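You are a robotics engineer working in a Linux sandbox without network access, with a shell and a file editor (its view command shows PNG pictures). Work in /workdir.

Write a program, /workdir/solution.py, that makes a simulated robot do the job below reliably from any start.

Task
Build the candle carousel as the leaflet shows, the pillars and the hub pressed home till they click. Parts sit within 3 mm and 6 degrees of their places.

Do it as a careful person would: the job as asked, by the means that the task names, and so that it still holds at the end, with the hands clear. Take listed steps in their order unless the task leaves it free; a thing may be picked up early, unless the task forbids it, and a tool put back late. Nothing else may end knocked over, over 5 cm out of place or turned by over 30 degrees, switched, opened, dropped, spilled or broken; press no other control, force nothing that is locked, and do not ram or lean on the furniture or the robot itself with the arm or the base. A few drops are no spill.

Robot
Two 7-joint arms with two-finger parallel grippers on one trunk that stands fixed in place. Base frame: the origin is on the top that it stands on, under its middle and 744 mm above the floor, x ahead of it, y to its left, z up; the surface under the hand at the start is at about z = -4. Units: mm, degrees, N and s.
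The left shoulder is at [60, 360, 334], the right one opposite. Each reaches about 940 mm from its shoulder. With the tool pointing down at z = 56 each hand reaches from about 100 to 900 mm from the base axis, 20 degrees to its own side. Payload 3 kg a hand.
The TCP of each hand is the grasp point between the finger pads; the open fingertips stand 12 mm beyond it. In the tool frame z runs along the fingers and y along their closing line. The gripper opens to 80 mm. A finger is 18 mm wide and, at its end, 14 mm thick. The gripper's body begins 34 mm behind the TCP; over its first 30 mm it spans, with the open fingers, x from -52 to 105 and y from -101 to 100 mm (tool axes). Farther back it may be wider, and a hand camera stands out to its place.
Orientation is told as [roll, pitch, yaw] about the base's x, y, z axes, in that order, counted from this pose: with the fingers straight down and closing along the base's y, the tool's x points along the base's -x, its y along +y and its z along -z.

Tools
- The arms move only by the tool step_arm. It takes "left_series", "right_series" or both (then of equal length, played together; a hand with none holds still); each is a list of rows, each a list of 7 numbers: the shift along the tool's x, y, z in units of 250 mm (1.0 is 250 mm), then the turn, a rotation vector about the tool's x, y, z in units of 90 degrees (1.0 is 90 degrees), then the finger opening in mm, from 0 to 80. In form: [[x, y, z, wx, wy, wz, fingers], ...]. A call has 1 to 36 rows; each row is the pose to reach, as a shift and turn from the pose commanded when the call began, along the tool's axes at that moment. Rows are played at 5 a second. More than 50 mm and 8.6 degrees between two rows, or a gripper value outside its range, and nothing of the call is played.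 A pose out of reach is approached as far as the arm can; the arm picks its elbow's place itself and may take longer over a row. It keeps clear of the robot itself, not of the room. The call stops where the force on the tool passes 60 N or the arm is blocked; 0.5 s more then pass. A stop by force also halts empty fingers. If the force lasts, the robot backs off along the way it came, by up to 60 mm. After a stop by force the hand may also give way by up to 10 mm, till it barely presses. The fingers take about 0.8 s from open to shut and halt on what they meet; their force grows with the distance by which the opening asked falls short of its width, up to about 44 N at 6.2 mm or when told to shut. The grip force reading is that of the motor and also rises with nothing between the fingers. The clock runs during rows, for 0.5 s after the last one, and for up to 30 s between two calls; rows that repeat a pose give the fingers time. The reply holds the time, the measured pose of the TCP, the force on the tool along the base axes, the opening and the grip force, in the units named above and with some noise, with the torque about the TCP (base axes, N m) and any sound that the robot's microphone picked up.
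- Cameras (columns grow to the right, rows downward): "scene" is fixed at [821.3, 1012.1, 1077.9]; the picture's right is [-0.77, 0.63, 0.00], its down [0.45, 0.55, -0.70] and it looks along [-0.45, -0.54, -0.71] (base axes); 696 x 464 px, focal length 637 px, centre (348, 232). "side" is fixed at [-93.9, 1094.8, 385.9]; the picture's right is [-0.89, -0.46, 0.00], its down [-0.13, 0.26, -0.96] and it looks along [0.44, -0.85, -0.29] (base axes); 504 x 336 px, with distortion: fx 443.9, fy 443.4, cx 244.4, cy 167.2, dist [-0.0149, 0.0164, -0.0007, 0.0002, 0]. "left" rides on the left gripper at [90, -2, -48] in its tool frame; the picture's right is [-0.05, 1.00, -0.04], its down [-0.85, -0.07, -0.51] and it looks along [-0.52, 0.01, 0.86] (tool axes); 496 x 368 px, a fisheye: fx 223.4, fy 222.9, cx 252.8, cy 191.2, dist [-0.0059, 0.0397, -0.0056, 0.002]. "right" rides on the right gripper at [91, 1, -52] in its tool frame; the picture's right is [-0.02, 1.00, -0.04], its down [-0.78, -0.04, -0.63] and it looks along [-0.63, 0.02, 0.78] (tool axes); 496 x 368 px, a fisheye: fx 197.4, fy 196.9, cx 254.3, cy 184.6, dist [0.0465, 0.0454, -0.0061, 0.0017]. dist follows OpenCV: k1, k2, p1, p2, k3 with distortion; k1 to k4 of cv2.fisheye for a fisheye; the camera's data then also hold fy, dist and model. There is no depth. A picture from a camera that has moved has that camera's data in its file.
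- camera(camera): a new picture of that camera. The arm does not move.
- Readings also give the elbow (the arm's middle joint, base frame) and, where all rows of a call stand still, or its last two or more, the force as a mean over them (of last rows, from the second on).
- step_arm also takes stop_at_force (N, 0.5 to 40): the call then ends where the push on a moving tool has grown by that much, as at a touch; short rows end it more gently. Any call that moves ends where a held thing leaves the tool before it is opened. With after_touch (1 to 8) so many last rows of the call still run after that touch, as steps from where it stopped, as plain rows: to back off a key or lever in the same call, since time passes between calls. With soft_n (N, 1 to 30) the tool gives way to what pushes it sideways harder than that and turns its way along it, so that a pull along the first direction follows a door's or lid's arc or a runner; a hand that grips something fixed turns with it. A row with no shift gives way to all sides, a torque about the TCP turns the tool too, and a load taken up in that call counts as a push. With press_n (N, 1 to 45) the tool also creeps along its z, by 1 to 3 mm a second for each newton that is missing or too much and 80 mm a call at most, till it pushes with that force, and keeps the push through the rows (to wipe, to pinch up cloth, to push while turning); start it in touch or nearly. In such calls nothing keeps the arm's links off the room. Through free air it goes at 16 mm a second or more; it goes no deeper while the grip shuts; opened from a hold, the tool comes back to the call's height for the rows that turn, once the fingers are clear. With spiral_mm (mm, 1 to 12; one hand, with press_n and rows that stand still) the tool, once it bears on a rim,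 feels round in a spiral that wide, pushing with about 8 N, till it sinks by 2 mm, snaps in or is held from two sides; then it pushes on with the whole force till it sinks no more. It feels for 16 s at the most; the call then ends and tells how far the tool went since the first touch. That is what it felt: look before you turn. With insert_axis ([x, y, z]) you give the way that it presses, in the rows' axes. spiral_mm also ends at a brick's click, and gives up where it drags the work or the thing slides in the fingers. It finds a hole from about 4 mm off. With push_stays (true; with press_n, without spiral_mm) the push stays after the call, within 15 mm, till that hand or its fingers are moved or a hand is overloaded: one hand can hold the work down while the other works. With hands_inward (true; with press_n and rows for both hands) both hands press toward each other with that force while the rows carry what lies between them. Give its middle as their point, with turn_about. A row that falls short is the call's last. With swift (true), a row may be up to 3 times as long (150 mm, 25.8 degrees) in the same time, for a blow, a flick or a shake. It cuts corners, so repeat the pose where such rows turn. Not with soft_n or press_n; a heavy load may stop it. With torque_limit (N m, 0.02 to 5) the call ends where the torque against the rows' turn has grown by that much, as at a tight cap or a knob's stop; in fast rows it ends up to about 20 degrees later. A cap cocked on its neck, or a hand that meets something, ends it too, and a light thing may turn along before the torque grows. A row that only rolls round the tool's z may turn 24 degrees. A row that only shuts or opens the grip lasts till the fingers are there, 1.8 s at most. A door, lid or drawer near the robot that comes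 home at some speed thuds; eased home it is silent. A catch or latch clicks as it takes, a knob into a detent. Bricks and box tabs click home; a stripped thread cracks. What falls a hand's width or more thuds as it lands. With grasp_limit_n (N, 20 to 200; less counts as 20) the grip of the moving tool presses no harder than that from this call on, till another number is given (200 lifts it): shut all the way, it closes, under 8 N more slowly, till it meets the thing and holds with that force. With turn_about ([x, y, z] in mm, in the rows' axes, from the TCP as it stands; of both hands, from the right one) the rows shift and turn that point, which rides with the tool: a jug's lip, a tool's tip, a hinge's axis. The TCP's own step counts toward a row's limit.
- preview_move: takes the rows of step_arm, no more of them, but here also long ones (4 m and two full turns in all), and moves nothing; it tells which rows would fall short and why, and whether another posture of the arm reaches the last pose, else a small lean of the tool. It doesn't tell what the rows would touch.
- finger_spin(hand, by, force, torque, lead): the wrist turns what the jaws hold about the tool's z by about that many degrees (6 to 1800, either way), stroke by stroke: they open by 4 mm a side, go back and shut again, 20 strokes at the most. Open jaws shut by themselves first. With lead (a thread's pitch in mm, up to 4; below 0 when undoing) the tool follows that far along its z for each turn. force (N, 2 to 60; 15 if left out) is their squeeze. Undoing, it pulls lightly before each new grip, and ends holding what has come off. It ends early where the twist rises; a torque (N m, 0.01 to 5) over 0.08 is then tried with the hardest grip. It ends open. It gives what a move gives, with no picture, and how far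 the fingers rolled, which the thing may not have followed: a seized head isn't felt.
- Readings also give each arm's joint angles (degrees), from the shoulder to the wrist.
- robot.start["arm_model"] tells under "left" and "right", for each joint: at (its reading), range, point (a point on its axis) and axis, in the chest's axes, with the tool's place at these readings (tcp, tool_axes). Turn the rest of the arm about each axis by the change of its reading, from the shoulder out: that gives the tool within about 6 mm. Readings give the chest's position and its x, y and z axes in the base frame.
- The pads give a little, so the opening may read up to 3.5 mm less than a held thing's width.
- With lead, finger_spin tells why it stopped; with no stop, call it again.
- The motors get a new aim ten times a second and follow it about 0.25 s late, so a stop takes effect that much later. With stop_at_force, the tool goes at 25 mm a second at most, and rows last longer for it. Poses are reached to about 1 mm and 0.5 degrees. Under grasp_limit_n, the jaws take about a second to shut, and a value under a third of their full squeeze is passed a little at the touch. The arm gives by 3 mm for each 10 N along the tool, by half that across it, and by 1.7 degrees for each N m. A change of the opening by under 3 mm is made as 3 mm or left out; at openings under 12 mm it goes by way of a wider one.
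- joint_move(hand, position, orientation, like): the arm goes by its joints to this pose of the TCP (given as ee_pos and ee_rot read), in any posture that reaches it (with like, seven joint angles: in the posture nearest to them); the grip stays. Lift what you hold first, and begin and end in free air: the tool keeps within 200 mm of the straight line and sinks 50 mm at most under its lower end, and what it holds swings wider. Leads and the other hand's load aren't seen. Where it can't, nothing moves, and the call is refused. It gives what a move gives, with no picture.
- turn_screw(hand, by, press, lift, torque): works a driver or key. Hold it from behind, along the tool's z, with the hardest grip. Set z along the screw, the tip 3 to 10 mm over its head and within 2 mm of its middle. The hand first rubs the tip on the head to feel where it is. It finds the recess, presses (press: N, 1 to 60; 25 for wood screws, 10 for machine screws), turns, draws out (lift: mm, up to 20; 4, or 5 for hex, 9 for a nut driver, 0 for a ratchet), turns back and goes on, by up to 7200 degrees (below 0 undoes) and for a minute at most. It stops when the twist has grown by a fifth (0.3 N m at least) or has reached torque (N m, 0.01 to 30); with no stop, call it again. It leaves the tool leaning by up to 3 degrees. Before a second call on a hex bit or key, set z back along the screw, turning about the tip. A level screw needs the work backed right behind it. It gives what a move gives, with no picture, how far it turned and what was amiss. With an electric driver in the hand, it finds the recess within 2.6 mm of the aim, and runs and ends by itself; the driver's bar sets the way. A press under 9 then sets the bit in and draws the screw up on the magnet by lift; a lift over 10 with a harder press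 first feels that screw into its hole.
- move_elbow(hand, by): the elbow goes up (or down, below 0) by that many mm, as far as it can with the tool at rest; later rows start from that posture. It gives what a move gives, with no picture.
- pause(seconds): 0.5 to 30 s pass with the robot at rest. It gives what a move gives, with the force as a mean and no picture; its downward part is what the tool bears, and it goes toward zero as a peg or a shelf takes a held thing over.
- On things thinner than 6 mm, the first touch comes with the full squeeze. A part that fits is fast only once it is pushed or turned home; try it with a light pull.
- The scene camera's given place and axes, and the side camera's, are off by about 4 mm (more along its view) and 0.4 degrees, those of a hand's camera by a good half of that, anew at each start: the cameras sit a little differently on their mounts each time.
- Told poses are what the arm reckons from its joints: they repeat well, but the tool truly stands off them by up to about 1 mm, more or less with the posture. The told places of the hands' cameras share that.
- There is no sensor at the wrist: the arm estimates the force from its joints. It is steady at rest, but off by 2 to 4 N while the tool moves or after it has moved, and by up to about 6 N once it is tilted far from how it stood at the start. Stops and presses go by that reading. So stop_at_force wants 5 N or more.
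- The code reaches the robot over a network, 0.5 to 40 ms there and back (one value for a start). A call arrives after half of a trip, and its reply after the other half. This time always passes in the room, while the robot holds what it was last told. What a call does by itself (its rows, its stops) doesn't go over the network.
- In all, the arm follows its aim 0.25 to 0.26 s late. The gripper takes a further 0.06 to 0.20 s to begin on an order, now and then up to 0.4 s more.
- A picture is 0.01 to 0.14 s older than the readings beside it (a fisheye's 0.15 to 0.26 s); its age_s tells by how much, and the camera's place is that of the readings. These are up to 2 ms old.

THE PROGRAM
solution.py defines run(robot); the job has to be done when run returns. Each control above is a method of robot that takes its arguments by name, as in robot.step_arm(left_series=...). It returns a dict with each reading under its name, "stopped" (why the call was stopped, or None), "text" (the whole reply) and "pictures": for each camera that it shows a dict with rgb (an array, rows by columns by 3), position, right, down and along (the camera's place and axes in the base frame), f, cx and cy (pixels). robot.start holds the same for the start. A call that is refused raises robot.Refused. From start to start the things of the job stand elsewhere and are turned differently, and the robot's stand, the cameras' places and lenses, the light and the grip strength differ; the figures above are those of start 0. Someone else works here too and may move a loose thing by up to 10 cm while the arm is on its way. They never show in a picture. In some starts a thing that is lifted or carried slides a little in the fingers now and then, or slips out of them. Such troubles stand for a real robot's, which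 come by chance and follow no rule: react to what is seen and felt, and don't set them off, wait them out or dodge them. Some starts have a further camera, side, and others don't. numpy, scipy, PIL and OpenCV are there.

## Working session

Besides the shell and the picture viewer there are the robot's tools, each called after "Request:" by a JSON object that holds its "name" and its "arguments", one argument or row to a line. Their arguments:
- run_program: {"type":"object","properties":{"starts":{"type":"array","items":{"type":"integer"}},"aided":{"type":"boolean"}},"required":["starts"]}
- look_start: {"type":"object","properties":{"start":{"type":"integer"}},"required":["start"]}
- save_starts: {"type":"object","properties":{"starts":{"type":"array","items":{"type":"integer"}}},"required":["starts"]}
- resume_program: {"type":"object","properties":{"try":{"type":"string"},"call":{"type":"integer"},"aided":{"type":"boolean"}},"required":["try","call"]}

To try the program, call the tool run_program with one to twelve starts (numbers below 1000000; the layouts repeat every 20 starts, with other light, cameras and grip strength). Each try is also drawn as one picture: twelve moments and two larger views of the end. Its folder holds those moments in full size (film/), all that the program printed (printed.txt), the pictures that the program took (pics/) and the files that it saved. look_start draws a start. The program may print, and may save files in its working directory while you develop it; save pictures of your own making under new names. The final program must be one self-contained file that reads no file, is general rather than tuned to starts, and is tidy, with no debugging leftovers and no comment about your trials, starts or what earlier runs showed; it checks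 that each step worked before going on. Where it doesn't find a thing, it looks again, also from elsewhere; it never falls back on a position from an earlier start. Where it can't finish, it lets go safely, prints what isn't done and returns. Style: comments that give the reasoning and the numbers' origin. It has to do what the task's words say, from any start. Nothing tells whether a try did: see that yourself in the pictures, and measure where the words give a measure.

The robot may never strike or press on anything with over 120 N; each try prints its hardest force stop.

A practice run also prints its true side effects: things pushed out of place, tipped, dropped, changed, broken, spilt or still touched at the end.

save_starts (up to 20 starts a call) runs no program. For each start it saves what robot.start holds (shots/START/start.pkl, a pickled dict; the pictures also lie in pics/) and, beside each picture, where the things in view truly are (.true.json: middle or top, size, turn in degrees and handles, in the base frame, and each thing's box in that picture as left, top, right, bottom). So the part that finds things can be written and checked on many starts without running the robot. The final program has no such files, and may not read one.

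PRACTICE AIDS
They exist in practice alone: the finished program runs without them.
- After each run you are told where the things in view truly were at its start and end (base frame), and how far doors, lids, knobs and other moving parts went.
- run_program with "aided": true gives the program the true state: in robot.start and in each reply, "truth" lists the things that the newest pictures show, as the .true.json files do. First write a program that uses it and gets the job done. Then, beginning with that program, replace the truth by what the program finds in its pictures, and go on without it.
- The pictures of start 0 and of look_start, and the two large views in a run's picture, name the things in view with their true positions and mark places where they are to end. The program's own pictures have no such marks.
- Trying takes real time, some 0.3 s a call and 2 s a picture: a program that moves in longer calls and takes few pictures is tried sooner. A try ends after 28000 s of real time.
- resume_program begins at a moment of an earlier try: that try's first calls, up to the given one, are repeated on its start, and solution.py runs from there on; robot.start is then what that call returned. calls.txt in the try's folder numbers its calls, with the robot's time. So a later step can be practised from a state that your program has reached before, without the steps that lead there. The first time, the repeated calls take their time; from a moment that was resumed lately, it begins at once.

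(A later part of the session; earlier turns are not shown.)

View /workdir/v/a.png

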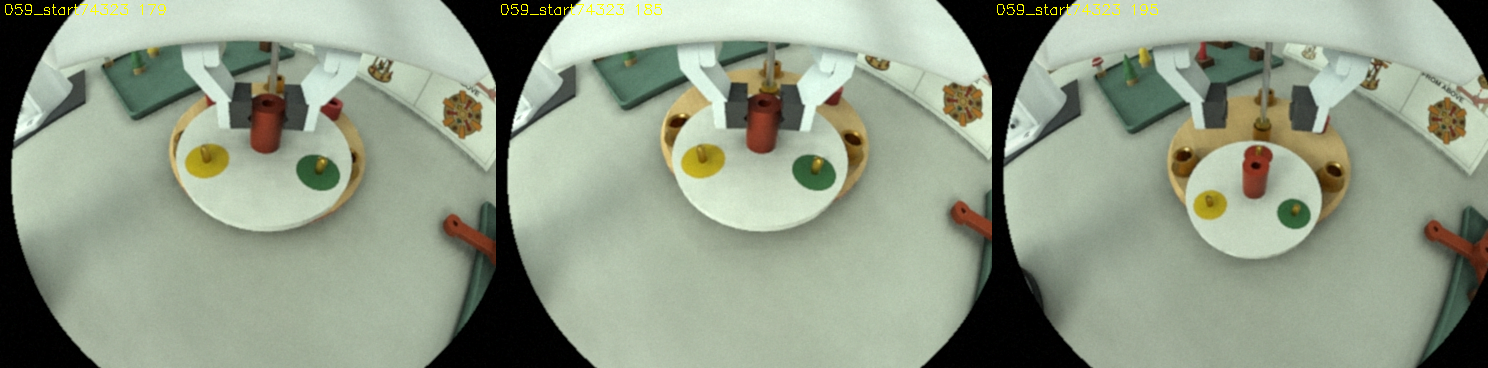

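Request:
{"name": "run_program", "arguments": {
  "starts": [541470,652491,763512,874533,985554,196575,207596,318617,429638,530659,641660,752681]
}}

```text
start 541470: the program ran to its end; ended at 1152 s after 979 calls; force stops 0; side effects: none; picture: runs/060_start541470/film.png
truly, at the start (base frame, mm): carousel base middle [304.0, 3.0, 22.0], turned -102.0 degrees; spindle middle [503.0, 184.0, 105.0], turned -91.0 degrees; carousel disc middle [291.0, 208.0, 21.0], turned -113.0 degrees; fir tree middle [261.0, 391.0, 34.0], turned -72.0 degrees; toadstool middle [252.0, 279.0, 27.0], turned -51.0 degrees; wooden bell middle [308.0, 352.0, 28.0], turned 100.0 degrees; three-armed crown middle [369.0, -236.0, 25.0], turned 66.0 degrees; vane middle [222.0, -424.0, 28.0], turned -82.0 degrees; vane middle [269.0, -418.0, 28.0], turned -82.0 degrees; vane middle [315.0, -411.0, 28.0], turned -82.0 degrees; vane middle [361.0, -405.0, 28.0], turned -82.0 degrees; vane middle [408.0, -399.0, 28.0], turned -82.0 degrees; vane middle [454.0, -393.0, 28.0], turned -82.0 degrees; small red candle middle [412.0, 322.0, 39.0], turned -91.0 degrees; small red candle middle [412.0, 277.0, 39.0], turned -1.0 degrees; small red candle middle [401.0, 207.0, 39.0], turned 121.0 degrees
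truly, at the end (base frame, mm): carousel base middle [305.0, 3.0, 22.0], turned -102.0 degrees; spindle middle [305.0, 4.0, 121.0], turned -127.0 degrees; carousel disc middle [305.0, 3.0, 65.0], turned -98.0 degrees; fir tree middle [272.0, 8.0, 83.0], turned 29.0 degrees; toadstool middle [317.0, -27.0, 77.0], turned -29.0 degrees; wooden bell middle [325.0, 30.0, 78.0], turned 164.0 degrees; three-armed crown middle [322.0, 0.0, 188.0], turned -12.0 degrees; vane middle [293.0, -55.0, 245.0], turned -101.0 degrees; vane middle [317.0, 64.0, 244.0], turned 79.0 degrees; vane middle [350.0, -36.0, 245.0], turned -41.0 degrees; vane middle [259.0, 45.0, 244.0], turned 139.0 degrees; vane middle [247.0, -15.0, 244.0], turned -161.0 degrees; vane middle [362.0, 24.0, 244.0], turned 19.0 degrees; small red candle middle [232.0, 19.0, 55.0], turned -174.0 degrees; small red candle middle [355.0, 58.0, 55.0], turned 131.0 degrees; small red candle middle [328.0, -69.0, 55.0], turned 39.0 degrees

start 652491: the program ran to its end; ended at 1215 s after 1036 calls; force stops 0; side effects: none; picture: runs/060_start652491/film.png
truly, at the start (base frame, mm): carousel base middle [292.0, 6.0, 19.0], turned -56.0 degrees; spindle middle [450.0, 229.0, 103.0], turned -84.0 degrees; carousel disc middle [238.0, 236.0, 18.0], turned 77.0 degrees; fir tree middle [194.0, 299.0, 31.0], turned 100.0 degrees; toadstool middle [243.0, 348.0, 25.0], turned 46.0 degrees; wooden bell middle [210.0, 407.0, 26.0], turned 171.0 degrees; three-armed crown middle [462.0, -297.0, 22.0], turned 91.0 degrees; vane middle [266.0, -424.0, 25.0], turned -92.0 degrees; vane middle [313.0, -426.0, 25.0], turned -92.0 degrees; vane middle [360.0, -428.0, 25.0], turned -92.0 degrees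; vane middle [406.0, -430.0, 25.0], turned -92.0 degrees; vane middle [453.0, -432.0, 25.0], turned -92.0 degrees; vane middle [500.0, -434.0, 25.0], turned -92.0 degrees; small red candle middle [345.0, 350.0, 37.0], turned 69.0 degrees; small red candle middle [350.0, 305.0, 37.0], turned -65.0 degrees; small red candle middle [354.0, 261.0, 37.0], turned -138.0 degrees
truly, at the end (base frame, mm): carousel base middle [292.0, 6.0, 19.0], turned -57.0 degrees; spindle middle [292.0, 7.0, 119.0], turned -123.0 degrees; carousel disc middle [292.0, 7.0, 62.0], turned 61.0 degrees; fir tree middle [320.0, -9.0, 81.0], turned 80.0 degrees; toadstool middle [291.0, 39.0, 74.0], turned 131.0 degrees; wooden bell middle [264.0, -10.0, 76.0], turned 27.0 degrees; three-armed crown middle [277.0, 14.0, 185.0], turned 153.0 degrees; vane middle [265.0, -47.0, 242.0], turned -118.0 degrees; vane middle [325.0, -44.0, 241.0], turned -58.0 degrees; vane middle [321.0, 60.0, 241.0], turned 62.0 degrees; vane middle [233.0, 5.0, 242.0], turned -178.0 degrees; vane middle [261.0, 58.0, 242.0], turned 122.0 degrees; vane middle [353.0, 9.0, 241.0], turned 2.0 degrees; small red candle middle [229.0, -35.0, 52.0], turned -30.0 degrees; small red candle middle [287.0, 81.0, 52.0], turned 162.0 degrees; small red candle middle [358.0, -28.0, 52.0], turned -115.0 degrees

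start 763512: the program ran to its end; ended at 1141 s after 966 calls; force stops 0; side effects: none; picture: runs/060_start763512/film.png
truly, at the start (base frame, mm): carousel base middle [340.0, -46.0, 14.0], turned -105.0 degrees; spindle middle [455.0, 209.0, 97.0], turned -92.0 degrees; carousel disc middle [268.0, 227.0, 13.0], turned 75.0 degrees; fir tree middle [216.0, 346.0, 26.0], turned -178.0 degrees; toadstool middle [272.0, 355.0, 19.0], turned 136.0 degrees; wooden bell middle [236.0, 411.0, 20.0], turned -92.0 degrees; three-armed crown middle [373.0, -225.0, 9.0], turned -168.0 degrees; vane middle [274.0, -478.0, 20.0], turned -76.0 degrees; vane middle [320.0, -467.0, 20.0], turned -76.0 degrees; vane middle [365.0, -456.0, 20.0], turned -76.0 degrees; vane middle [410.0, -445.0, 20.0], turned -76.0 degrees; vane middle [455.0, -434.0, 20.0], turned -76.0 degrees; vane middle [500.0, -422.0, 20.0], turned -76.0 degrees; small red candle middle [369.0, 348.0, 31.0], turned -92.0 degrees; small red candle middle [367.0, 303.0, 31.0], turned -179.0 degrees; small red candle middle [365.0, 259.0, 31.0], turned -164.0 degrees
truly, at the end (base frame, mm): carousel base middle [334.0, 39.0, 14.0], turned -108.0 degrees; spindle middle [334.0, 39.0, 113.0], turned -122.0 degrees; carousel disc middle [334.0, 39.0, 56.0], turned 11.0 degrees; fir tree middle [340.0, 7.0, 75.0], turned 91.0 degrees; toadstool middle [358.0, 61.0, 68.0], turned 140.0 degrees; wooden bell middle [303.0, 50.0, 70.0], turned 69.0 degrees; three-armed crown middle [322.0, 28.0, 179.0], turned -138.0 degrees; vane middle [276.0, 27.0, 235.0], turned -168.0 degrees; vane middle [317.0, -18.0, 235.0], turned -108.0 degrees; vane middle [376.0, -5.0, 234.0], turned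 -48.0 degrees; vane middle [354.0, 97.0, 234.0], turned 72.0 degrees; vane middle [394.0, 52.0, 234.0], turned 12.0 degrees; vane middle [295.0, 84.0, 235.0], turned 132.0 degrees; small red candle middle [350.0, -34.0, 47.0], turned 0.0 degrees; small red candle middle [263.0, 62.0, 47.0], turned 125.0 degrees; small red candle middle [389.0, 89.0, 47.0], turned -63.0 degrees

start 874533: the program ran to its end; ended at 1067 s after 943 calls; force stops 0; side effects: none; picture: runs/060_start874533/film.png
truly, at the start (base frame, mm): carousel base middle [367.0, -132.0, 19.0], turned -113.0 degrees; spindle middle [424.0, 56.0, 104.0], turned -78.0 degrees; carousel disc middle [235.0, 46.0, 18.0], turned 117.0 degrees; fir tree middle [173.0, 127.0, 31.0], turned 102.0 degrees; toadstool middle [209.0, 152.0, 24.0], turned 52.0 degrees; wooden bell middle [175.0, 182.0, 25.0], turned 57.0 degrees; three-armed crown middle [446.0, -398.0, 23.0], turned -78.0 degrees; vane middle [293.0, -557.0, 25.0], turned -78.0 degrees; vane middle [340.0, -548.0, 25.0], turned -78.0 degrees; vane middle [387.0, -538.0, 25.0], turned -78.0 degrees; vane middle [434.0, -528.0, 25.0], turned -78.0 degrees; vane middle [480.0, -519.0, 25.0], turned -78.0 degrees; vane middle [527.0, -509.0, 25.0], turned -78.0 degrees; small red candle middle [307.0, 174.0, 36.0], turned -61.0 degrees; small red candle middle [293.0, 135.0, 36.0], turned -26.0 degrees; small red candle middle [300.0, 96.0, 36.0], turned 157.0 degrees
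truly, at the end (base frame, mm): carousel base middle [367.0, -131.0, 19.0], turned -113.0 degrees; spindle middle [367.0, -130.0, 120.0], turned -106.0 degrees; carousel disc middle [367.0, -131.0, 62.0], turned 6.0 degrees; fir tree middle [370.0, -164.0, 82.0], turned 5.0 degrees; toadstool middle [393.0, -111.0, 75.0], turned 21.0 degrees; wooden bell middle [336.0, -117.0, 76.0], turned -122.0 degrees; three-armed crown middle [383.0, -137.0, 188.0], turned -23.0 degrees; vane middle [403.0, -179.0, 246.0], turned -53.0 degrees; vane middle [329.0, -80.0, 245.0], turned 127.0 degrees; vane middle [304.0, -137.0, 245.0], turned -173.0 degrees; vane middle [390.0, -73.0, 246.0], turned 67.0 degrees; vane middle [341.0, -187.0, 246.0], turned -113.0 degrees; vane middle [427.0, -123.0, 246.0], turned 7.0 degrees; small red candle middle [376.0, -206.0, 52.0], turned 12.0 degrees; small red candle middle [297.0, -100.0, 52.0], turned -39.0 degrees; small red candle middle [429.0, -85.0, 52.0], turned -120.0 degrees

start 985554: the program ran to its end; ended at 1174 s after 994 calls; force stops 0; side effects: none; picture: runs/060_start985554/film.png
truly, at the start (base frame, mm): carousel base middle [349.0, -38.0, 13.0], turned -86.0 degrees; spindle middle [510.0, 225.0, 96.0], turned -77.0 degrees; carousel disc middle [294.0, 220.0, 12.0], turned -123.0 degrees; fir tree middle [286.0, 343.0, 25.0], turned 160.0 degrees; toadstool middle [242.0, 274.0, 19.0], turned -125.0 degrees; wooden bell middle [226.0, 366.0, 19.0], turned -66.0 degrees; three-armed crown middle [426.0, -322.0, 15.0], turned -19.0 degrees; vane middle [246.0, -479.0, 19.0], turned -88.0 degrees; vane middle [292.0, -478.0, 19.0], turned -88.0 degrees; vane middle [339.0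, -477.0, 19.0], turned -88.0 degrees; vane middle [386.0, -476.0, 19.0], turned -88.0 degrees; vane middle [432.0, -474.0, 19.0], turned -88.0 degrees; vane middle [479.0, -473.0, 19.0], turned -88.0 degrees; small red candle middle [390.0, 337.0, 30.0], turned 175.0 degrees; small red candle middle [400.0, 293.0, 30.0], turned 170.0 degrees; small red candle middle [410.0, 250.0, 30.0], turned 176.0 degrees
truly, at the end (base frame, mm): carousel base middle [350.0, -37.0, 13.0], turned -86.0 degrees; spindle middle [350.0, -36.0, 112.0], turned -117.0 degrees; carousel disc middle [350.0, -36.0, 56.0], turned 156.0 degrees; fir tree middle [364.0, -6.0, 74.0], turned -159.0 degrees; toadstool middle [317.0, -39.0, 68.0], turned 60.0 degrees; wooden bell middle [369.0, -62.0, 69.0], turned -139.0 degrees; three-armed crown middle [366.0, -35.0, 179.0], turned 4.0 degrees; vane middle [296.0, -8.0, 235.0], turned 152.0 degrees; vane middle [299.0, -68.0, 235.0], turned -148.0 degrees; vane middle [352.0, -96.0, 235.0], turned -88.0 degrees; vane middle [403.0, -64.0, 235.0], turned -28.0 degrees; vane middle [347.0, 25.0, 234.0], turned 92.0 degrees; vane middle [401.0, -3.0, 234.0], turned 32.0 degrees; small red candle middle [275.0, -41.0, 46.0], turned 108.0 degrees; small red candle middle [391.0, -98.0, 46.0], turned -175.0 degrees; small red candle middle [383.0, 30.0, 46.0], turned -73.0 degrees

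start 196575: the program ran to its end; ended at 1116 s after 973 calls; force stops 0; side effects: none; picture: runs/060_start196575/film.png
truly, at the start (base frame, mm): carousel base middle [385.0, -126.0, 15.0], turned -84.0 degrees; spindle middle [461.0, 130.0, 104.0], turned -81.0 degrees; carousel disc middle [269.0, 118.0, 14.0], turned 146.0 degrees; fir tree middle [243.0, 257.0, 28.0], turned -55.0 degrees; toadstool middle [180.0, 206.0, 21.0], turned -123.0 degrees; wooden bell middle [199.0, 282.0, 22.0], turned 157.0 degrees; three-armed crown middle [438.0, -361.0, 19.0], turned 49.0 degrees; vane middle [269.0, -537.0, 22.0], turned -86.0 degrees; vane middle [319.0, -533.0, 22.0], turned -86.0 degrees; vane middle [368.0, -530.0, 22.0], turned -86.0 degrees; vane middle [417.0, -526.0, 22.0], turned -86.0 degrees; vane middle [467.0, -523.0, 22.0], turned -86.0 degrees; vane middle [516.0, -519.0, 22.0], turned -86.0 degrees; small red candle middle [345.0, 258.0, 34.0], turned -114.0 degrees; small red candle middle [353.0, 211.0, 34.0], turned -98.0 degrees; small red candle middle [368.0, 136.0, 34.0], turned -129.0 degrees
truly, at the end (base frame, mm): carousel base middle [386.0, -125.0, 15.0], turned -85.0 degrees; spindle middle [386.0, -126.0, 121.0], turned -101.0 degrees; carousel disc middle [386.0, -126.0, 61.0], turned 153.0 degrees; fir tree middle [402.0, -95.0, 81.0], turned 7.0 degrees; toadstool middle [352.0, -128.0, 74.0], turned 32.0 degrees; wooden bell middle [405.0, -155.0, 74.0], turned 130.0 degrees; three-armed crown middle [404.0, -124.0, 191.0], turned 5.0 degrees; vane middle [329.0, -100.0, 251.0], turned 155.0 degrees; vane middle [445.0, -154.0, 250.0], turned -25.0 degrees; vane middle [393.0, -190.0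, 250.0], turned -85.0 degrees; vane middle [440.0, -90.0, 250.0], turned 35.0 degrees; vane middle [335.0, -163.0, 251.0], turned -145.0 degrees; vane middle [381.0, -63.0, 251.0], turned 95.0 degrees; small red candle middle [307.0, -133.0, 51.0], turned 167.0 degrees; small red candle middle [431.0, -190.0, 51.0], turned -22.0 degrees; small red candle middle [419.0, -54.0, 51.0], turned 21.0 degrees

start 207596: the program ran to its end; ended at 1047 s after 926 calls; force stops 0; side effects: none; picture: runs/060_start207596/film.png
truly, at the start (base frame, mm): carousel base middle [335.0, 9.0, 15.0], turned -46.0 degrees; spindle middle [461.0, 194.0, 98.0], turned -90.0 degrees; carousel disc middle [282.0, 206.0, 14.0], turned -155.0 degrees; fir tree middle [233.0, 290.0, 27.0], turned 131.0 degrees; toadstool middle [249.0, 386.0, 20.0], turned 55.0 degrees; wooden bell middle [272.0, 321.0, 21.0], turned 64.0 degrees; three-armed crown middle [412.0, -260.0, 19.0], turned 56.0 degrees; vane middle [269.0, -436.0, 21.0], turned -85.0 degrees; vane middle [316.0, -432.0, 21.0], turned -85.0 degrees; vane middle [362.0, -429.0, 21.0], turned -85.0 degrees; vane middle [409.0, -425.0, 21.0], turned -85.0 degrees; vane middle [455.0, -421.0, 21.0], turned -85.0 degrees; vane middle [501.0, -417.0, 21.0], turned -85.0 degrees; small red candle middle [370.0, 330.0, 32.0], turned -30.0 degrees; small red candle middle [349.0, 290.0, 32.0], turned -95.0 degrees; small red candle middle [347.0, 230.0, 32.0], turned 18.0 degrees
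truly, at the end (base frame, mm): carousel base middle [335.0, 8.0, 15.0], turned -45.0 degrees; spindle middle [336.0, 9.0, 114.0], turned -122.0 degrees; carousel disc middle [335.0, 9.0, 57.0], turned -167.0 degrees; fir tree middle [328.0, 40.0, 76.0], turned -168.0 degrees; toadstool middle [312.0, -13.0, 70.0], turned -46.0 degrees; wooden bell middle [366.0, -1.0, 70.0], turned 6.0 degrees; three-armed crown middle [319.0, 13.0, 180.0], turned 165.0 degrees; vane middle [321.0, -48.0, 236.0], turned -105.0 degrees; vane middle [352.0, 68.0, 235.0], turned 75.0 degrees; vane middle [293.0, 53.0, 236.0], turned 135.0 degrees; vane middle [278.0, -6.0, 236.0], turned -165.0 degrees; vane middle [379.0, -33.0, 236.0], turned -45.0 degrees; vane middle [394.0, 26.0, 236.0], turned 15.0 degrees; small red candle middle [283.0, -44.0, 48.0], turned 97.0 degrees; small red candle middle [317.0, 80.0, 48.0], turned 108.0 degrees; small red candle middle [408.0, -11.0, 48.0], turned -10.0 degrees

start 318617: the program ran to its end; ended at 1104 s after 954 calls; force stops 0; side effects: none; picture: runs/060_start318617/film.png
truly, at the start (base frame, mm): carousel base middle [368.0, 20.0, 16.0], turned -91.0 degrees; spindle middle [475.0, 227.0, 100.0], turned -83.0 degrees; carousel disc middle [277.0, 235.0, 15.0], turned -30.0 degrees; fir tree middle [220.0, 295.0, 28.0], turned 29.0 degrees; toadstool middle [269.0, 364.0, 22.0], turned 59.0 degrees; wooden bell middle [209.0, 395.0, 23.0], turned 80.0 degrees; three-armed crown middle [444.0, -240.0, 19.0], turned -70.0 degrees; vane middle [272.0, -460.0, 22.0], turned -81.0 degrees; vane middle [318.0, -453.0, 22.0], turned -81.0 degrees; vane middle [365.0, -446.0, 22.0], turned -81.0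 degrees; vane middle [411.0, -439.0, 22.0], turned -81.0 degrees; vane middle [458.0, -432.0, 22.0], turned -81.0 degrees; vane middle [504.0, -425.0, 22.0], turned -81.0 degrees; small red candle middle [366.0, 353.0, 33.0], turned 19.0 degrees; small red candle middle [372.0, 308.0, 33.0], turned 132.0 degrees; small red candle middle [377.0, 263.0, 33.0], turned -94.0 degrees
truly, at the end (base frame, mm): carousel base middle [368.0, 21.0, 16.0], turned -91.0 degrees; spindle middle [368.0, 21.0, 116.0], turned -118.0 degrees; carousel disc middle [368.0, 21.0, 59.0], turned -98.0 degrees; fir tree middle [335.0, 26.0, 78.0], turned -152.0 degrees; toadstool middle [380.0, -9.0, 72.0], turned -44.0 degrees; wooden bell middle [388.0, 48.0, 72.0], turned 38.0 degrees; three-armed crown middle [385.0, 21.0, 183.0], turned -1.0 degrees; vane middle [315.0, -7.0, 240.0], turned -152.0 degrees; vane middle [317.0, 54.0, 240.0], turned 148.0 degrees; vane middle [420.0, -10.0, 239.0], turned -32.0 degrees; vane middle [422.0, 51.0, 239.0], turned 28.0 degrees; vane middle [367.0, -39.0, 240.0], turned -92.0 degrees; vane middle [371.0, 83.0, 239.0], turned 88.0 degrees; small red candle middle [293.0, 22.0, 49.0], turned -68.0 degrees; small red candle middle [407.0, 85.0, 49.0], turned -100.0 degrees; small red candle middle [404.0, -46.0, 49.0], turned -108.0 degrees

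start 429638: the program ran to its end; ended at 1196 s after 1025 calls; force stops 0; side effects: none; picture: runs/060_start429638/film.png
truly, at the start (base frame, mm): carousel base middle [367.0, -129.0, 15.0], turned -102.0 degrees; spindle middle [431.0, 104.0, 103.0], turned -89.0 degrees; carousel disc middle [220.0, 137.0, 14.0], turned -45.0 degrees; fir tree middle [243.0, 257.0, 28.0], turned -89.0 degrees; toadstool middle [195.0, 221.0, 21.0], turned 113.0 degrees; wooden bell middle [176.0, 298.0, 22.0], turned 34.0 degrees; three-armed crown middle [419.0, -408.0, 19.0], turned 83.0 degrees; vane middle [214.0, -549.0, 21.0], turned -90.0 degrees; vane middle [263.0, -549.0, 21.0], turned -90.0 degrees; vane middle [312.0, -549.0, 21.0], turned -90.0 degrees; vane middle [361.0, -548.0, 21.0], turned -90.0 degrees; vane middle [410.0, -548.0, 21.0], turned -90.0 degrees; vane middle [460.0, -547.0, 21.0], turned -90.0 degrees; small red candle middle [331.0, 245.0, 33.0], turned 163.0 degrees; small red candle middle [332.0, 198.0, 33.0], turned -61.0 degrees; small red candle middle [334.0, 151.0, 33.0], turned -145.0 degrees
truly, at the end (base frame, mm): carousel base middle [368.0, -128.0, 15.0], turned -103.0 degrees; spindle middle [368.0, -127.0, 120.0], turned -111.0 degrees; carousel disc middle [368.0, -128.0, 60.0], turned 134.0 degrees; fir tree middle [392.0, -104.0, 79.0], turned -33.0 degrees; toadstool middle [335.0, -118.0, 73.0], turned -29.0 degrees; wooden bell middle [376.0, -160.0, 74.0], turned 36.0 degrees; three-armed crown middle [386.0, -132.0, 189.0], turned -13.0 degrees; vane middle [351.0, -188.0, 249.0], turned -106.0 degrees; vane middle [307.0, -142.0, 249.0], turned -166.0 degrees; vane middle [324.0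, -81.0, 248.0], turned 134.0 degrees; vane middle [413.0, -172.0, 249.0], turned -46.0 degrees; vane middle [386.0, -65.0, 248.0], turned 74.0 degrees; vane middle [430.0, -111.0, 248.0], turned 14.0 degrees; small red candle middle [390.0, -203.0, 50.0], turned -102.0 degrees; small red candle middle [292.0, -110.0, 50.0], turned -123.0 degrees; small red candle middle [422.0, -71.0, 50.0], turned -2.0 degrees

start 530659: the program ran to its end; ended at 1119 s after 941 calls; force stops 0; side effects: none; picture: runs/060_start530659/film.png
truly, at the start (base frame, mm): carousel base middle [334.0, 26.0, 18.0], turned -101.0 degrees; spindle middle [515.0, 238.0, 106.0], turned -97.0 degrees; carousel disc middle [293.0, 279.0, 18.0], turned -22.0 degrees; fir tree middle [377.0, 405.0, 31.0], turned 164.0 degrees; toadstool middle [277.0, 374.0, 24.0], turned 114.0 degrees; wooden bell middle [283.0, 484.0, 25.0], turned -125.0 degrees; three-armed crown middle [375.0, -170.0, 15.0], turned -88.0 degrees; vane middle [213.0, -406.0, 25.0], turned -90.0 degrees; vane middle [262.0, -406.0, 25.0], turned -90.0 degrees; vane middle [311.0, -406.0, 25.0], turned -90.0 degrees; vane middle [360.0, -405.0, 25.0], turned -90.0 degrees; vane middle [408.0, -405.0, 25.0], turned -90.0 degrees; vane middle [457.0, -405.0, 25.0], turned -90.0 degrees; small red candle middle [438.0, 386.0, 37.0], turned -97.0 degrees; small red candle middle [432.0, 339.0, 37.0], turned -153.0 degrees; small red candle middle [426.0, 293.0, 37.0], turned -17.0 degrees
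truly, at the end (base frame, mm): carousel base middle [334.0, 26.0, 18.0], turned -101.0 degrees; spindle middle [333.0, 26.0, 123.0], turned -132.0 degrees; carousel disc middle [334.0, 26.0, 63.0], turned -101.0 degrees; fir tree middle [300.0, 32.0, 83.0], turned -81.0 degrees; toadstool middle [345.0, -6.0, 76.0], turned 72.0 degrees; wooden bell middle [356.0, 51.0, 77.0], turned -147.0 degrees; three-armed crown middle [322.0, 13.0, 192.0], turned -131.0 degrees; vane middle [392.0, 47.0, 251.0], turned 19.0 degrees; vane middle [273.0, 5.0, 250.0], turned -161.0 degrees; vane middle [321.0, -36.0, 251.0], turned -101.0 degrees; vane middle [285.0, 68.0, 250.0], turned 139.0 degrees; vane middle [380.0, -15.0, 251.0], turned -41.0 degrees; vane middle [344.0, 88.0, 251.0], turned 79.0 degrees; small red candle middle [257.0, 41.0, 53.0], turned -121.0 degrees; small red candle middle [386.0, 85.0, 53.0], turned -21.0 degrees; small red candle middle [360.0, -49.0, 53.0], turned -29.0 degrees

start 641660: the program ran to its end; ended at 1111 s after 931 calls; force stops 0; side effects: none; picture: runs/060_start641660/film.png
truly, at the start (base frame, mm): carousel base middle [362.0, 183.0, 17.0], turned -105.0 degrees; spindle middle [481.0, 424.0, 100.0], turned -81.0 degrees; carousel disc middle [292.0, 418.0, 16.0], turned -76.0 degrees; fir tree middle [227.0, 486.0, 29.0], turned -48.0 degrees; toadstool middle [205.0, 581.0, 23.0], turned 109.0 degrees; wooden bell middle [306.0, 544.0, 24.0], turned 148.0 degrees; three-armed crown middle [416.0, -66.0, 19.0], turned 76.0 degrees; vane middle [229.0, -225.0, 23.0], turned -95.0 degrees; vane middle [275.0, -229.0, 23.0], turned -95.0 degrees; vane middle [321.0, -234.0, 23.0], turned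 -95.0 degrees; vane middle [367.0, -238.0, 23.0], turned -95.0 degrees; vane middle [413.0, -242.0, 23.0], turned -95.0 degrees; vane middle [459.0, -247.0, 23.0], turned -95.0 degrees; small red candle middle [352.0, 531.0, 34.0], turned -41.0 degrees; small red candle middle [351.0, 491.0, 34.0], turned -1.0 degrees; small red candle middle [363.0, 449.0, 34.0], turned 20.0 degrees
truly, at the end (base frame, mm): carousel base middle [362.0, 183.0, 17.0], turned -105.0 degrees; spindle middle [363.0, 182.0, 116.0], turned -119.0 degrees; carousel disc middle [363.0, 182.0, 60.0], turned -100.0 degrees; fir tree middle [331.0, 188.0, 78.0], turned 146.0 degrees; toadstool middle [374.0, 152.0, 72.0], turned -50.0 degrees; wooden bell middle [384.0, 207.0, 73.0], turned 36.0 degrees; three-armed crown middle [379.0, 178.0, 181.0], turned -15.0 degrees; vane middle [405.0, 139.0, 236.0], turned -45.0 degrees; vane middle [421.0, 197.0, 237.0], turned 15.0 degrees; vane middle [321.0, 224.0, 237.0], turned 135.0 degrees; vane middle [379.0, 239.0, 238.0], turned 75.0 degrees; vane middle [347.0, 123.0, 237.0], turned -105.0 degrees; vane middle [305.0, 166.0, 237.0], turned -165.0 degrees; small red candle middle [382.0, 111.0, 50.0], turned 90.0 degrees; small red candle middle [291.0, 201.0, 50.0], turned -39.0 degrees; small red candle middle [415.0, 235.0, 50.0], turned 66.0 degrees

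start 752681: the program ran to its end; ended at 1074 s after 920 calls; force stops 0; side effects: none; picture: runs/060_start752681/film.png
truly, at the start (base frame, mm): carousel base middle [349.0, 31.0, 19.0], turned -66.0 degrees; spindle middle [457.0, 291.0, 104.0], turned -97.0 degrees; carousel disc middle [264.0, 338.0, 18.0], turned 39.0 degrees; fir tree middle [228.0, 449.0, 31.0], turned 107.0 degrees; toadstool middle [274.0, 480.0, 24.0], turned 171.0 degrees; wooden bell middle [250.0, 515.0, 25.0], turned -97.0 degrees; three-armed crown middle [386.0, -227.0, 23.0], turned -99.0 degrees; vane middle [189.0, -323.0, 25.0], turned -99.0 degrees; vane middle [236.0, -330.0, 25.0], turned -99.0 degrees; vane middle [283.0, -337.0, 25.0], turned -99.0 degrees; vane middle [330.0, -344.0, 25.0], turned -99.0 degrees; vane middle [377.0, -351.0, 25.0], turned -99.0 degrees; vane middle [424.0, -359.0, 25.0], turned -99.0 degrees; small red candle middle [380.0, 440.0, 36.0], turned -65.0 degrees; small red candle middle [349.0, 406.0, 36.0], turned -52.0 degrees; small red candle middle [357.0, 325.0, 36.0], turned 5.0 degrees
truly, at the end (base frame, mm): carousel base middle [349.0, 31.0, 19.0], turned -66.0 degrees; spindle middle [349.0, 32.0, 120.0], turned -132.0 degrees; carousel disc middle [349.0, 31.0, 62.0], turned 177.0 degrees; fir tree middle [351.0, 65.0, 81.0], turned 141.0 degrees; toadstool middle [320.0, 16.0, 75.0], turned 55.0 degrees; wooden bell middle [378.0, 14.0, 76.0], turned 164.0 degrees; three-armed crown middle [347.0, 14.0, 188.0], turned -96.0 degrees; vane middle [386.0, 81.0, 245.0], turned 54.0 degrees; vane middle [374.0, -25.0, 245.0], turned -66.0 degrees; vane middle [325.0, 88.0, 245.0], turned 114.0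 degrees; vane middle [410.0, 25.0, 245.0], turned -6.0 degrees; vane middle [313.0, -18.0, 245.0], turned -126.0 degrees; vane middle [288.0, 39.0, 245.0], turned 174.0 degrees; small red candle middle [358.0, 107.0, 53.0], turned 18.0 degrees; small red candle middle [279.0, 0.0, 53.0], turned 176.0 degrees; small red candle middle [410.0, -14.0, 52.0], turned -44.0 degrees
```

```bash
cd /workdir && dev/sum.sh 060 8 150; for d in runs/060_*; do echo -n "$(grep -c "heard: snap" $d/printed.txt) "; done
```

```text
== 060_start196575
[195 270s] !! Setback with the bell or toadstool or tree: the fingers touched something on their way down
[973 1116s] !! The carousel is built.
[973 1116s] RETURNED
== 060_start207596
[926 1047s] !! The carousel is built.
[926 1047s] RETURNED
== 060_start318617
[121 172s] !! Setback with the disc: the disc left the fingers
[237 316s] !! side bell agr 0.82 n 55 tcp [ 0.2 -0.3 0.4] rot [ 0.1 -0.8 0.1] foot [-0.1 -0.3 0.1] w 17.1 
[396 505s] !! side candle agr 0.95 n 83 tcp [-3.8 0.3 11.4] rot [ 0.2 -0.8 0.1] foot [-4.5 0.1 11.2] w 11.8 
[396 505s] !! Setback with the candle: a close look calls for another plan
[954 1104s] !! The carousel is built.
[954 1104s] RETURNED
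== 060_start429638
[239 306s] !! Setback with the bell or toadstool or tree: the tree slid in the fingers
[249 324s] !! side tree agr 0.94 n 122 tcp [-0.5 0.1 2.7] rot [0.4 2. 0.2] foot [ 0.5 -0.1 3.2] w 21.1 
[316 418s] !! Setback with the bell: the fingers touched something on their way down
[360 472s] !! side bell agr 0.70 n 52 tcp [1.8 0.1 2.3] rot [-0. -7.5 -0. ] foot [-1.2 0.1 -1.7] w 17.8 
[370 484s] !! side bell agr 0.66 n 55 tcp [-4.7 0. 0. ] rot [0. 7.1 0. ] foot [-1.5 -0. 3.5] w 17.8 
[801 942s] !! side vane agr 0.91 n 176 tcp [-1.4 -0.2 2. ] rot [-0.1 0.1 0.4] foot [-1.4 -0.1 2. ] w 10.3 
[1025 1196s] !! The carousel is built.
[1025 1196s] RETURNED
== 060_start530659
[204 290s] !! Setback with the bell or toadstool or tree: the toadstool slid in the fingers
[612 738s] !! side hub agr 0.69 n 592 tcp [-1.5 -0.3 1.5] rot [-0.3 1.2 -0.5] foot [-0.9 -0. 1.9] w 56.2 
[941 1118s] !! The carousel is built.
[941 1118s] RETURNED
== 060_start541470
[979 1152s] !! The carousel is built.
[979 1152s] RETURNED
== 060_start641660
[751 894s] !! The tray is not where it was.
[757 903s] !! Setback with the vane: something was moved
[931 1112s] !! The carousel is built.
[931 1112s] RETURNED
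== 060_start652491
[237 327s] !! side bell agr 0.72 n 58 tcp [0.2 0.4 0.2] rot [ 0.1 -0.6 0.1] foot [-0.1 0.3 -0. ] w 16.8 
[459 581s] !! side candle agr 0.95 n 88 tcp [-2.1 -0. 12.8] rot [ 0.1 -0.9 0. ] foot [-2.9 -0.1 12.6] w 12.0 
[459 581s] !! Setback with the candle: a close look calls for another plan
[626 750s] !! side crown agr 0.96 n 378 tcp [-6.4 0.1 -2.7] rot [ 2.5 -0.7 -5.4] foot [-6.7 0. -2.8] w 23.5 
[877 1025s] !! side vane agr 0.83 n 216 tcp [-4.3 -0.3 5.2] rot [-0.2 9. 0.3] foot [ 1.1 -0.2 3.6] w 10.1 
[1036 1215s] !! The carousel is built.
[1036 1215s] RETURNED
== 060_start752681
[920 1074s] !! The carousel is built.
[920 1074s] RETURNED
== 060_start763512
[41 73s] !! The base is not where it was.
[299 412s] !! side tree agr 0.66 n 62 tcp [-1.1 -0.6 1.1] rot [-0.1 -0. -0.1] foot [-1.1 -0.5 1.1] w 21.3 
[966 1141s] !! The carousel is built.
[966 1141s] RETURNED
== 060_start874533
[943 1067s] !! The carousel is built.
[943 1067s] RETURNED
== 060_start985554
[216 294s] !! side bell agr 0.43 n 72 tcp [-22.6 -0.5 23.8] rot [0.3 0.1 0.2] foot [-22.5 -0.7 23.8] w 17.3 
[216 294s] !! Setback with the bell or toadstool or tree: the bell does not show in the fingers as it was taken
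[994 1174s] !! The carousel is built.
[994 1174s] RETURNED
4 4 4 4 4 4 4 4 4 4 4 4 
```

```bash
cd /workdir && dev/pp.sh 060_start641660 690 790 160 | grep -v "feel\|held\|sight crown\|rack"; grep "SLIDE\|tray" runs/060_start641660/printed.txt | tail -4 | cut -c1-160; echo; dev/pp.sh 060_start985554 190 250 160 | head -24; rm -f v/a.png; python3 dev/pics.py 060_start641660:751,754 060_start985554:$(python3 - <<'EOF'
import pickle
L=pickle.load(open('/workdir/runs/060_start985554/log.pkl','rb'))
print(','.join([str(p['n']) for n,k,o in L if n=='camera' for p in o['pictures'].values() if 192<p['n']<230][:4]))
EOF
)
```

```text
[693 828s] sight hub agr 0.83 n 1657 d [0.1 0. 0. ] rot [ 0. 0. -0.] in seat [ 0.6 -0.1 -1.2] lean 0.3 yaw 59.4 
[702 838s] sight hub agr 0.83 n 577 d [0.1 0.2 0.7] rot [-0.9 -0.9 -0.2] in seat [ 0.8 -0.3 -0.5] lean 1.4 yaw 59.1 
[702 838s] check vane agr 0.96 n 138 in seat [ 1.1 -0.1 0. ] lean 2.8 yaw 0.2 
[702 838s] PICK vane left [ 277. -206. 42.] yaw -95 tilt 2 cost 3.8 q [ 69. 31. 0. 112. 1. 40. -27.] cpu 120
[707 844s] sight vane agr 0.97 n 146 d [ 0.9 -0.9 -2. ] rot [-0.6 -1.5 -0.2] 
[711 848s] sight vane agr 0.97 n 328 d [ 0.3 -0. -0. ] rot [-0.3 0.1 -0. ] 
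[716 853s] width 9.8 exp 11.1
[716 853s] PLACE vane left [398. 192. 254.] yaw 14 tilt -0 cost 17.3 q [ 26. -28. 0. 153. 0. 55. 41.] cpu 121
[729 865s] sight hub agr 0.76 n 1774 d [-0. -0.5 -0.1] rot [-0.5 0.3 0.1] in seat [ 0.6 -1. -1. ] lean 1.1 yaw 59.2 
[735 870s] sight hub agr 0.75 n 2452 d [0. 0. 0.] rot [ 0.1 -0.1 0. ] in seat [ 0.6 -1. -0.9] lean 1.1 yaw 59.2 
[745 883s] sight hub agr 0.71 n 733 d [0.2 0.3 0.8] rot [ 1.1 -0.3 -0.1] in seat [ 0.6 -0.3 0.6] lean 0.6 yaw 59.0 
[745 883s] check vane agr 0.89 n 114 in seat [0.8 0.2 0. ] lean 2.8 yaw -0.3 
[747 889s] PICK vane right [ 461. -224. 41.] yaw 84 tilt -2 cost 4.0 q [ 19. 9. -0. 153. 6. 17. -71.] cpu 127
[751 894s] !! The tray is not where it was.
[757 903s] search tray {} [('[ 346.5 -195. -2.9] lean 0.0 yaw -5.5', 0.85)] 0.2s
[757 903s] !! Setback with the vane: something was moved
[757 903s] PICK vane right [ 461. -224. 41.] yaw 84 tilt -2 cost 4.0 q [ 19. 9. -0. 153. 6. 17. -71.] cpu 128
[760 906s] sight vane agr 0.97 n 157 d [-0.3 -0.2 -1.7] rot [-0.7 0.3 0.1] 
[764 910s] sight vane agr 0.99 n 387 d [ 0. -0.3 0.9] rot [-0.2 0.2 0. ] 
[772 917s] width 9.8 exp 11.1
[772 917s] PLACE vane right [329. 173. 254.] yaw 14 tilt 0 cost 16.8 q [ 63. 10. -0. 111. 0. 59. 49.] cpu 128
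[785 932s] sight hub agr 0.79 n 1241 d [ 0.3 -0.3 -0.9] rot [-0. -0.2 -0. ] in seat [ 0.6 -0.9 -0.2] lean 1.3 yaw 59.2 
 
[29 34s]   search tray {} [[349.0, -193.0, 1.0]] 1.1s
[751 894s] !! The tray is not where it was.
[757 903s]   search tray {} [('[ 346.5 -195.    -2.9] lean 0.0 yaw -5.5', 0.85)] 0.2s

[190 253s] check disc agr 0.97 n 338 in seat [ 0.2 0.6 -0.3] lean 1.5 yaw 119.0 
[190 253s] sight spindle agr 0.84 n 67 d [-0.3 -0.3 -0.5] rot [-2.1 -1. 0. ] in seat [-0.4 0. -0.5] lean 0.8 yaw -0.0 
[193 265s] PICK bell left [226. 366. 33.] yaw 60 tilt 42 cost 1.8 q [-20. -1. -8. 168. 26. 53. 9.] cpu 44
[197 270s] sight bell agr 0.94 n 44 d [ 0.3 0.8 -0.1] rot [ 0. -0. -0.] 
[199 273s] feel miss [0.4 0.1 0.4] dF [ 1. -1.5 1.1]
[201 274s] sight bell agr 0.97 n 108 d [-0.1 0.1 0.5] rot [ 0. -0. -0.] 
[207 280s] width 17.3 exp 18.7
[207 280s] PLACE bell left [368. -65. 82.] yaw -98 tilt 42 cost 12.5 q [ 62. 33. -0. 105. -24. 79. -23.] cpu 45
[216 294s] !! side bell agr 0.43 n 72 tcp [-22.6 -0.5 23.8] rot [0.3 0.1 0.2] foot [-22.5 -0.7 23.8] w 17.3 
[216 294s] !! Setback with the bell or toadstool or tree: the bell does not show in the fingers as it was taken
[216 294s] PLACE bell left [419. -32. 65.] yaw 34 tilt 42 cost 4.4 q [ 37. 29. 0. 119. 47. 59. 37.] cpu 46
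[221 304s] held bell agr 0.92 n 34 tcp [0.4 0.2 0.5] rot [-0. -1. -0.] foot [-0. 0.2 0.1] w 17.3 
[227 308s] held bell agr 0.86 n 34 tcp [ 0. -0. 0.] rot [-0. 0. -0.] foot [0. 0. 0.] w 17.3 
[230 311s] feel miss [ 0.1 -0.8 1.8] dF [-1.9 1.2 5.4]
[234 314s] check bell agr 0.88 n 46 in seat [-0.1 -0.3 -0.1] lean 0.1 yaw -60.0 
[234 314s] PICK tree left [286. 343. 27.] yaw -6 tilt 20 cost 0.0 q [ 4. -6. 1. 169. -1. 37. -1.] cpu 54
[239 326s] sight tree agr 0.94 n 47 d [ 0.1 0.2 -0.2] rot [-0. -0. 0.] 
[241 330s] feel miss [ 0.1 -0.3 0.1] dF [2.5 0.2 1.1]
[243 331s] sight tree agr 0.98 n 166 d [-0.1 0.1 1.3] rot [-0.2 -0.2 0. ] 
[249 337s] width 20.7 exp 21.3
[249 337s] PLACE tree left [365. -8. 77.] yaw 34 tilt 20 cost 8.8 q [ 48. 14. -1. 138. 35. 37. 51.] cpu 54
 
```

View /workdir/v/a.png

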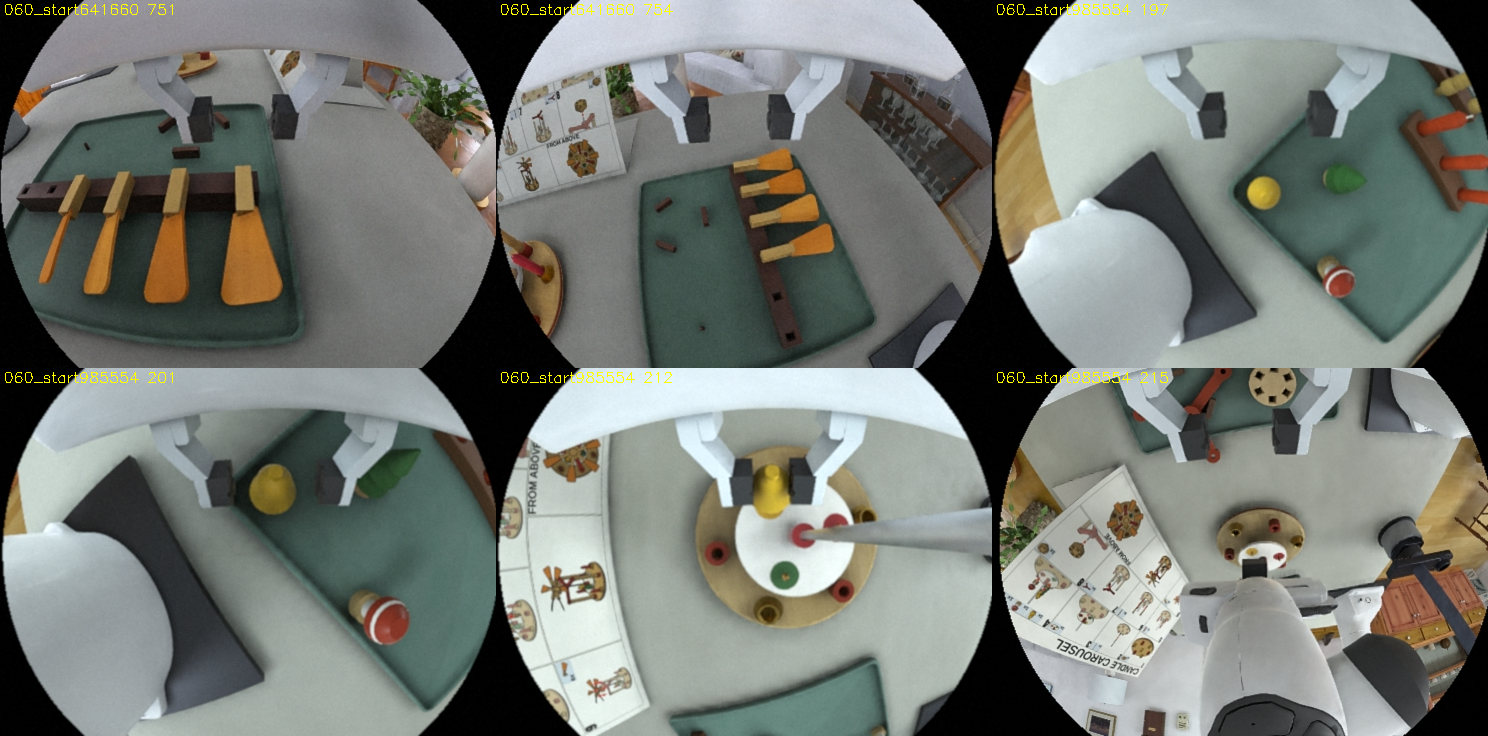

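```bash
cd /workdir/dev && python3 - <<'EOF'
from ed import *
sub('h_','''        ray = unit(vec(-0.4, 0, 1))  # along it, in the tool's frame, the camera looks well past the fingers
        view = self.look_from(self.viewpoint(point - far * (tool_axes(*turned) @ ray), *turned)''','''        view = self.look_from(self.viewpoint(point - far * (tool_axes(*turned) @ GAZE), *turned)''')
sub('h_','''TRAVEL_GAP = 22''','''GAZE = unit(vec(-0.4, 0, 1))  # along it, in the tool's frame, the camera looks well past the fingers
TRAVEL_GAP = 22''')
sub('h_','''        turns = product(facing - self.side * vec(40, 70, 10, 100, -30), (80, 95, 60))
        views = self.look_at(point, (230, 290, 360), list(turns))
''','''        # From within 45 degrees of its axis, the other hand's wrist or camera would hide what it holds.
        turns = [turned for turned in product(facing - self.side * vec(40, 70, 10, 100, -30), (80, 95, 60))
                 if angle_between(tool_axes(*turned) @ GAZE, self.other.pose[:3, 2]) > 45]
        views = self.look_at(point, (230, 290, 360), turns)
''')
sub('k_','''                seen, self.source = slid, self.source._replace(local=inverse(view.tool) @ slid.pose)
''','''                seen, taken = slid, slid.pose
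''')
sub('k_','''        thing.local, view.load[0] = inverse''','''        self.source = self.source._replace(local=inverse(view.tool) @ taken)
        thing.local, view.load[0] = inverse''')
EOF
cat > t107.py <<'EOF'
"angle between the side view's line of sight and the holder's z, against the agreement"
import pickle,glob,re,numpy as np
from scipy.spatial.transform import Rotation as R
out=[]
for d in sorted(glob.glob('/workdir/runs/05[14569]_*')+glob.glob('/workdir/runs/060_*')):
    ls=[l for l in open(d+'/printed.txt') if '!! side' in l]
    if not ls: continue
    L=pickle.load(open(d+'/log.pkl','rb'))
    for l in ls:
        n=int(l[1:].split()[0]); k=max(i for i in range(n+1) if L[i][0]=='camera'); c=L[k][1]['camera']; h='left' if c=='right' else 'right'; o=L[k-1][2]
        z=R.from_euler('xyz',o[h+'_ee_rot'],degrees=True).apply([0,0,-1]); v=np.array(o[h+'_ee_pos'])-L[k][2]['pictures'][c]['position']
        out.append((round(np.degrees(np.arccos(v@z/np.linalg.norm(v)))),l.split()[4],l.split()[6]))
print(len(out),sorted(out)[:30])
EOF
python3 t107.py; grep -n "def angle_between" -A3 ../src/b_geom.py
```

```text
95 [(18, 'bell', '0.43'), (22, 'bell', '0.72'), (31, 'tree', '0.66'), (32, 'bell', '0.70'), (33, 'bell', '0.76'), (33, 'bell', '0.86'), (35, 'disc', '0.85'), (36, 'bell', '0.83'), (39, 'bell', '0.85'), (40, 'bell', '0.79'), (40, 'disc', '0.96'), (45, 'bell', '0.77'), (45, 'disc', '0.99'), (45, 'pillar', '0.94'), (48, 'bell', '0.68'), (48, 'hub', '0.71'), (48, 'hub', '0.78'), (49, 'hub', '0.69'), (51, 'hub', '0.68'), (51, 'tree', '0.82'), (52, 'candle', '0.95'), (52, 'crown', '0.96'), (52, 'crown', '0.96'), (52, 'crown', '0.96'), (53, 'crown', '0.96'), (54, 'hub', '0.81'), (55, 'bell', '0.83'), (55, 'vane', '0.85'), (58, 'toadstool', '0.91'), (58, 'tree',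 '0.94')]
53:def angle_between(a, b):
54-    return np.degrees(np.arccos(np.clip(unit(a) @ unit(b), -1, 1)))
55-
56-
```

```bash
cd /workdir/dev && export OMP_NUM_THREADS=1 ACROSS=1; (python3 kinsim.py 20 28 > /tmp/a45.txt 2>&1 &) ; sleep 5; sed -i 's/self.other.pose\[:3, 2\]) > 45\]/self.other.pose[:3, 2]) > 0]/' ../src/h_arm.py; (python3 kinsim.py 20 28 > /tmp/a0.txt 2>&1 &); sleep 5; sed -i 's/self.other.pose\[:3, 2\]) > 0\]/self.other.pose[:3, 2]) > 45]/' ../src/h_arm.py; while pgrep -f kinsim.py >/dev/null 2>&1 && [ $SECONDS -lt 560 ]; do sleep 5; [ $(cat /tmp/a45.txt /tmp/a0.txt | grep -c "^ok\| of ") -ge 2 ] && break; done; for f in /tmp/a45.txt /tmp/a0.txt; do echo $f $(grep -o "[a-z]* NONE" $f | sort | uniq -c) total $(grep -o "s;" $f | wc -l); done; grep -n "> 45\]" ../src/h_arm.py
```

```text
/tmp/a45.txt total 0
/tmp/a0.txt total 0
345:                 if angle_between(tool_axes(*turned) @ GAZE, self.other.pose[:3, 2]) > 45]
```

```bash
cd /workdir/dev && python3 - <<'EOF'
from ed import *
sub('h_','''        # From within 45 degrees of its axis, the other hand's wrist or camera would hide what it holds.
''','''        # The other hand's wrist, 50 mm in radius and 100 mm behind its TCP, hides what it holds from some sides.
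''')
sub('h_','self.other.pose[:3, 2]) > 45]','self.other.pose[:3, 2]) > 28]')
EOF
export OMP_NUM_THREADS=1 ACROSS=1; python3 kinsim.py 20 24 > /tmp/a1.txt 2>&1 & python3 kinsim.py 24 28 > /tmp/a2.txt 2>&1; wait; cat /tmp/a1.txt /tmp/a2.txt > /tmp/a.txt; echo $(grep -o "[a-z]* NONE" /tmp/a.txt | sort | uniq -c) total $(grep -o "s;" /tmp/a.txt | wc -l) $(grep -o "ok [0-9]*" /tmp/a.txt); cd ..; python3 dev/build.py
```

```text
1 bell NONE 1 toad NONE 1 tree NONE total 324 ok 4 ok 4
2635 lines
```

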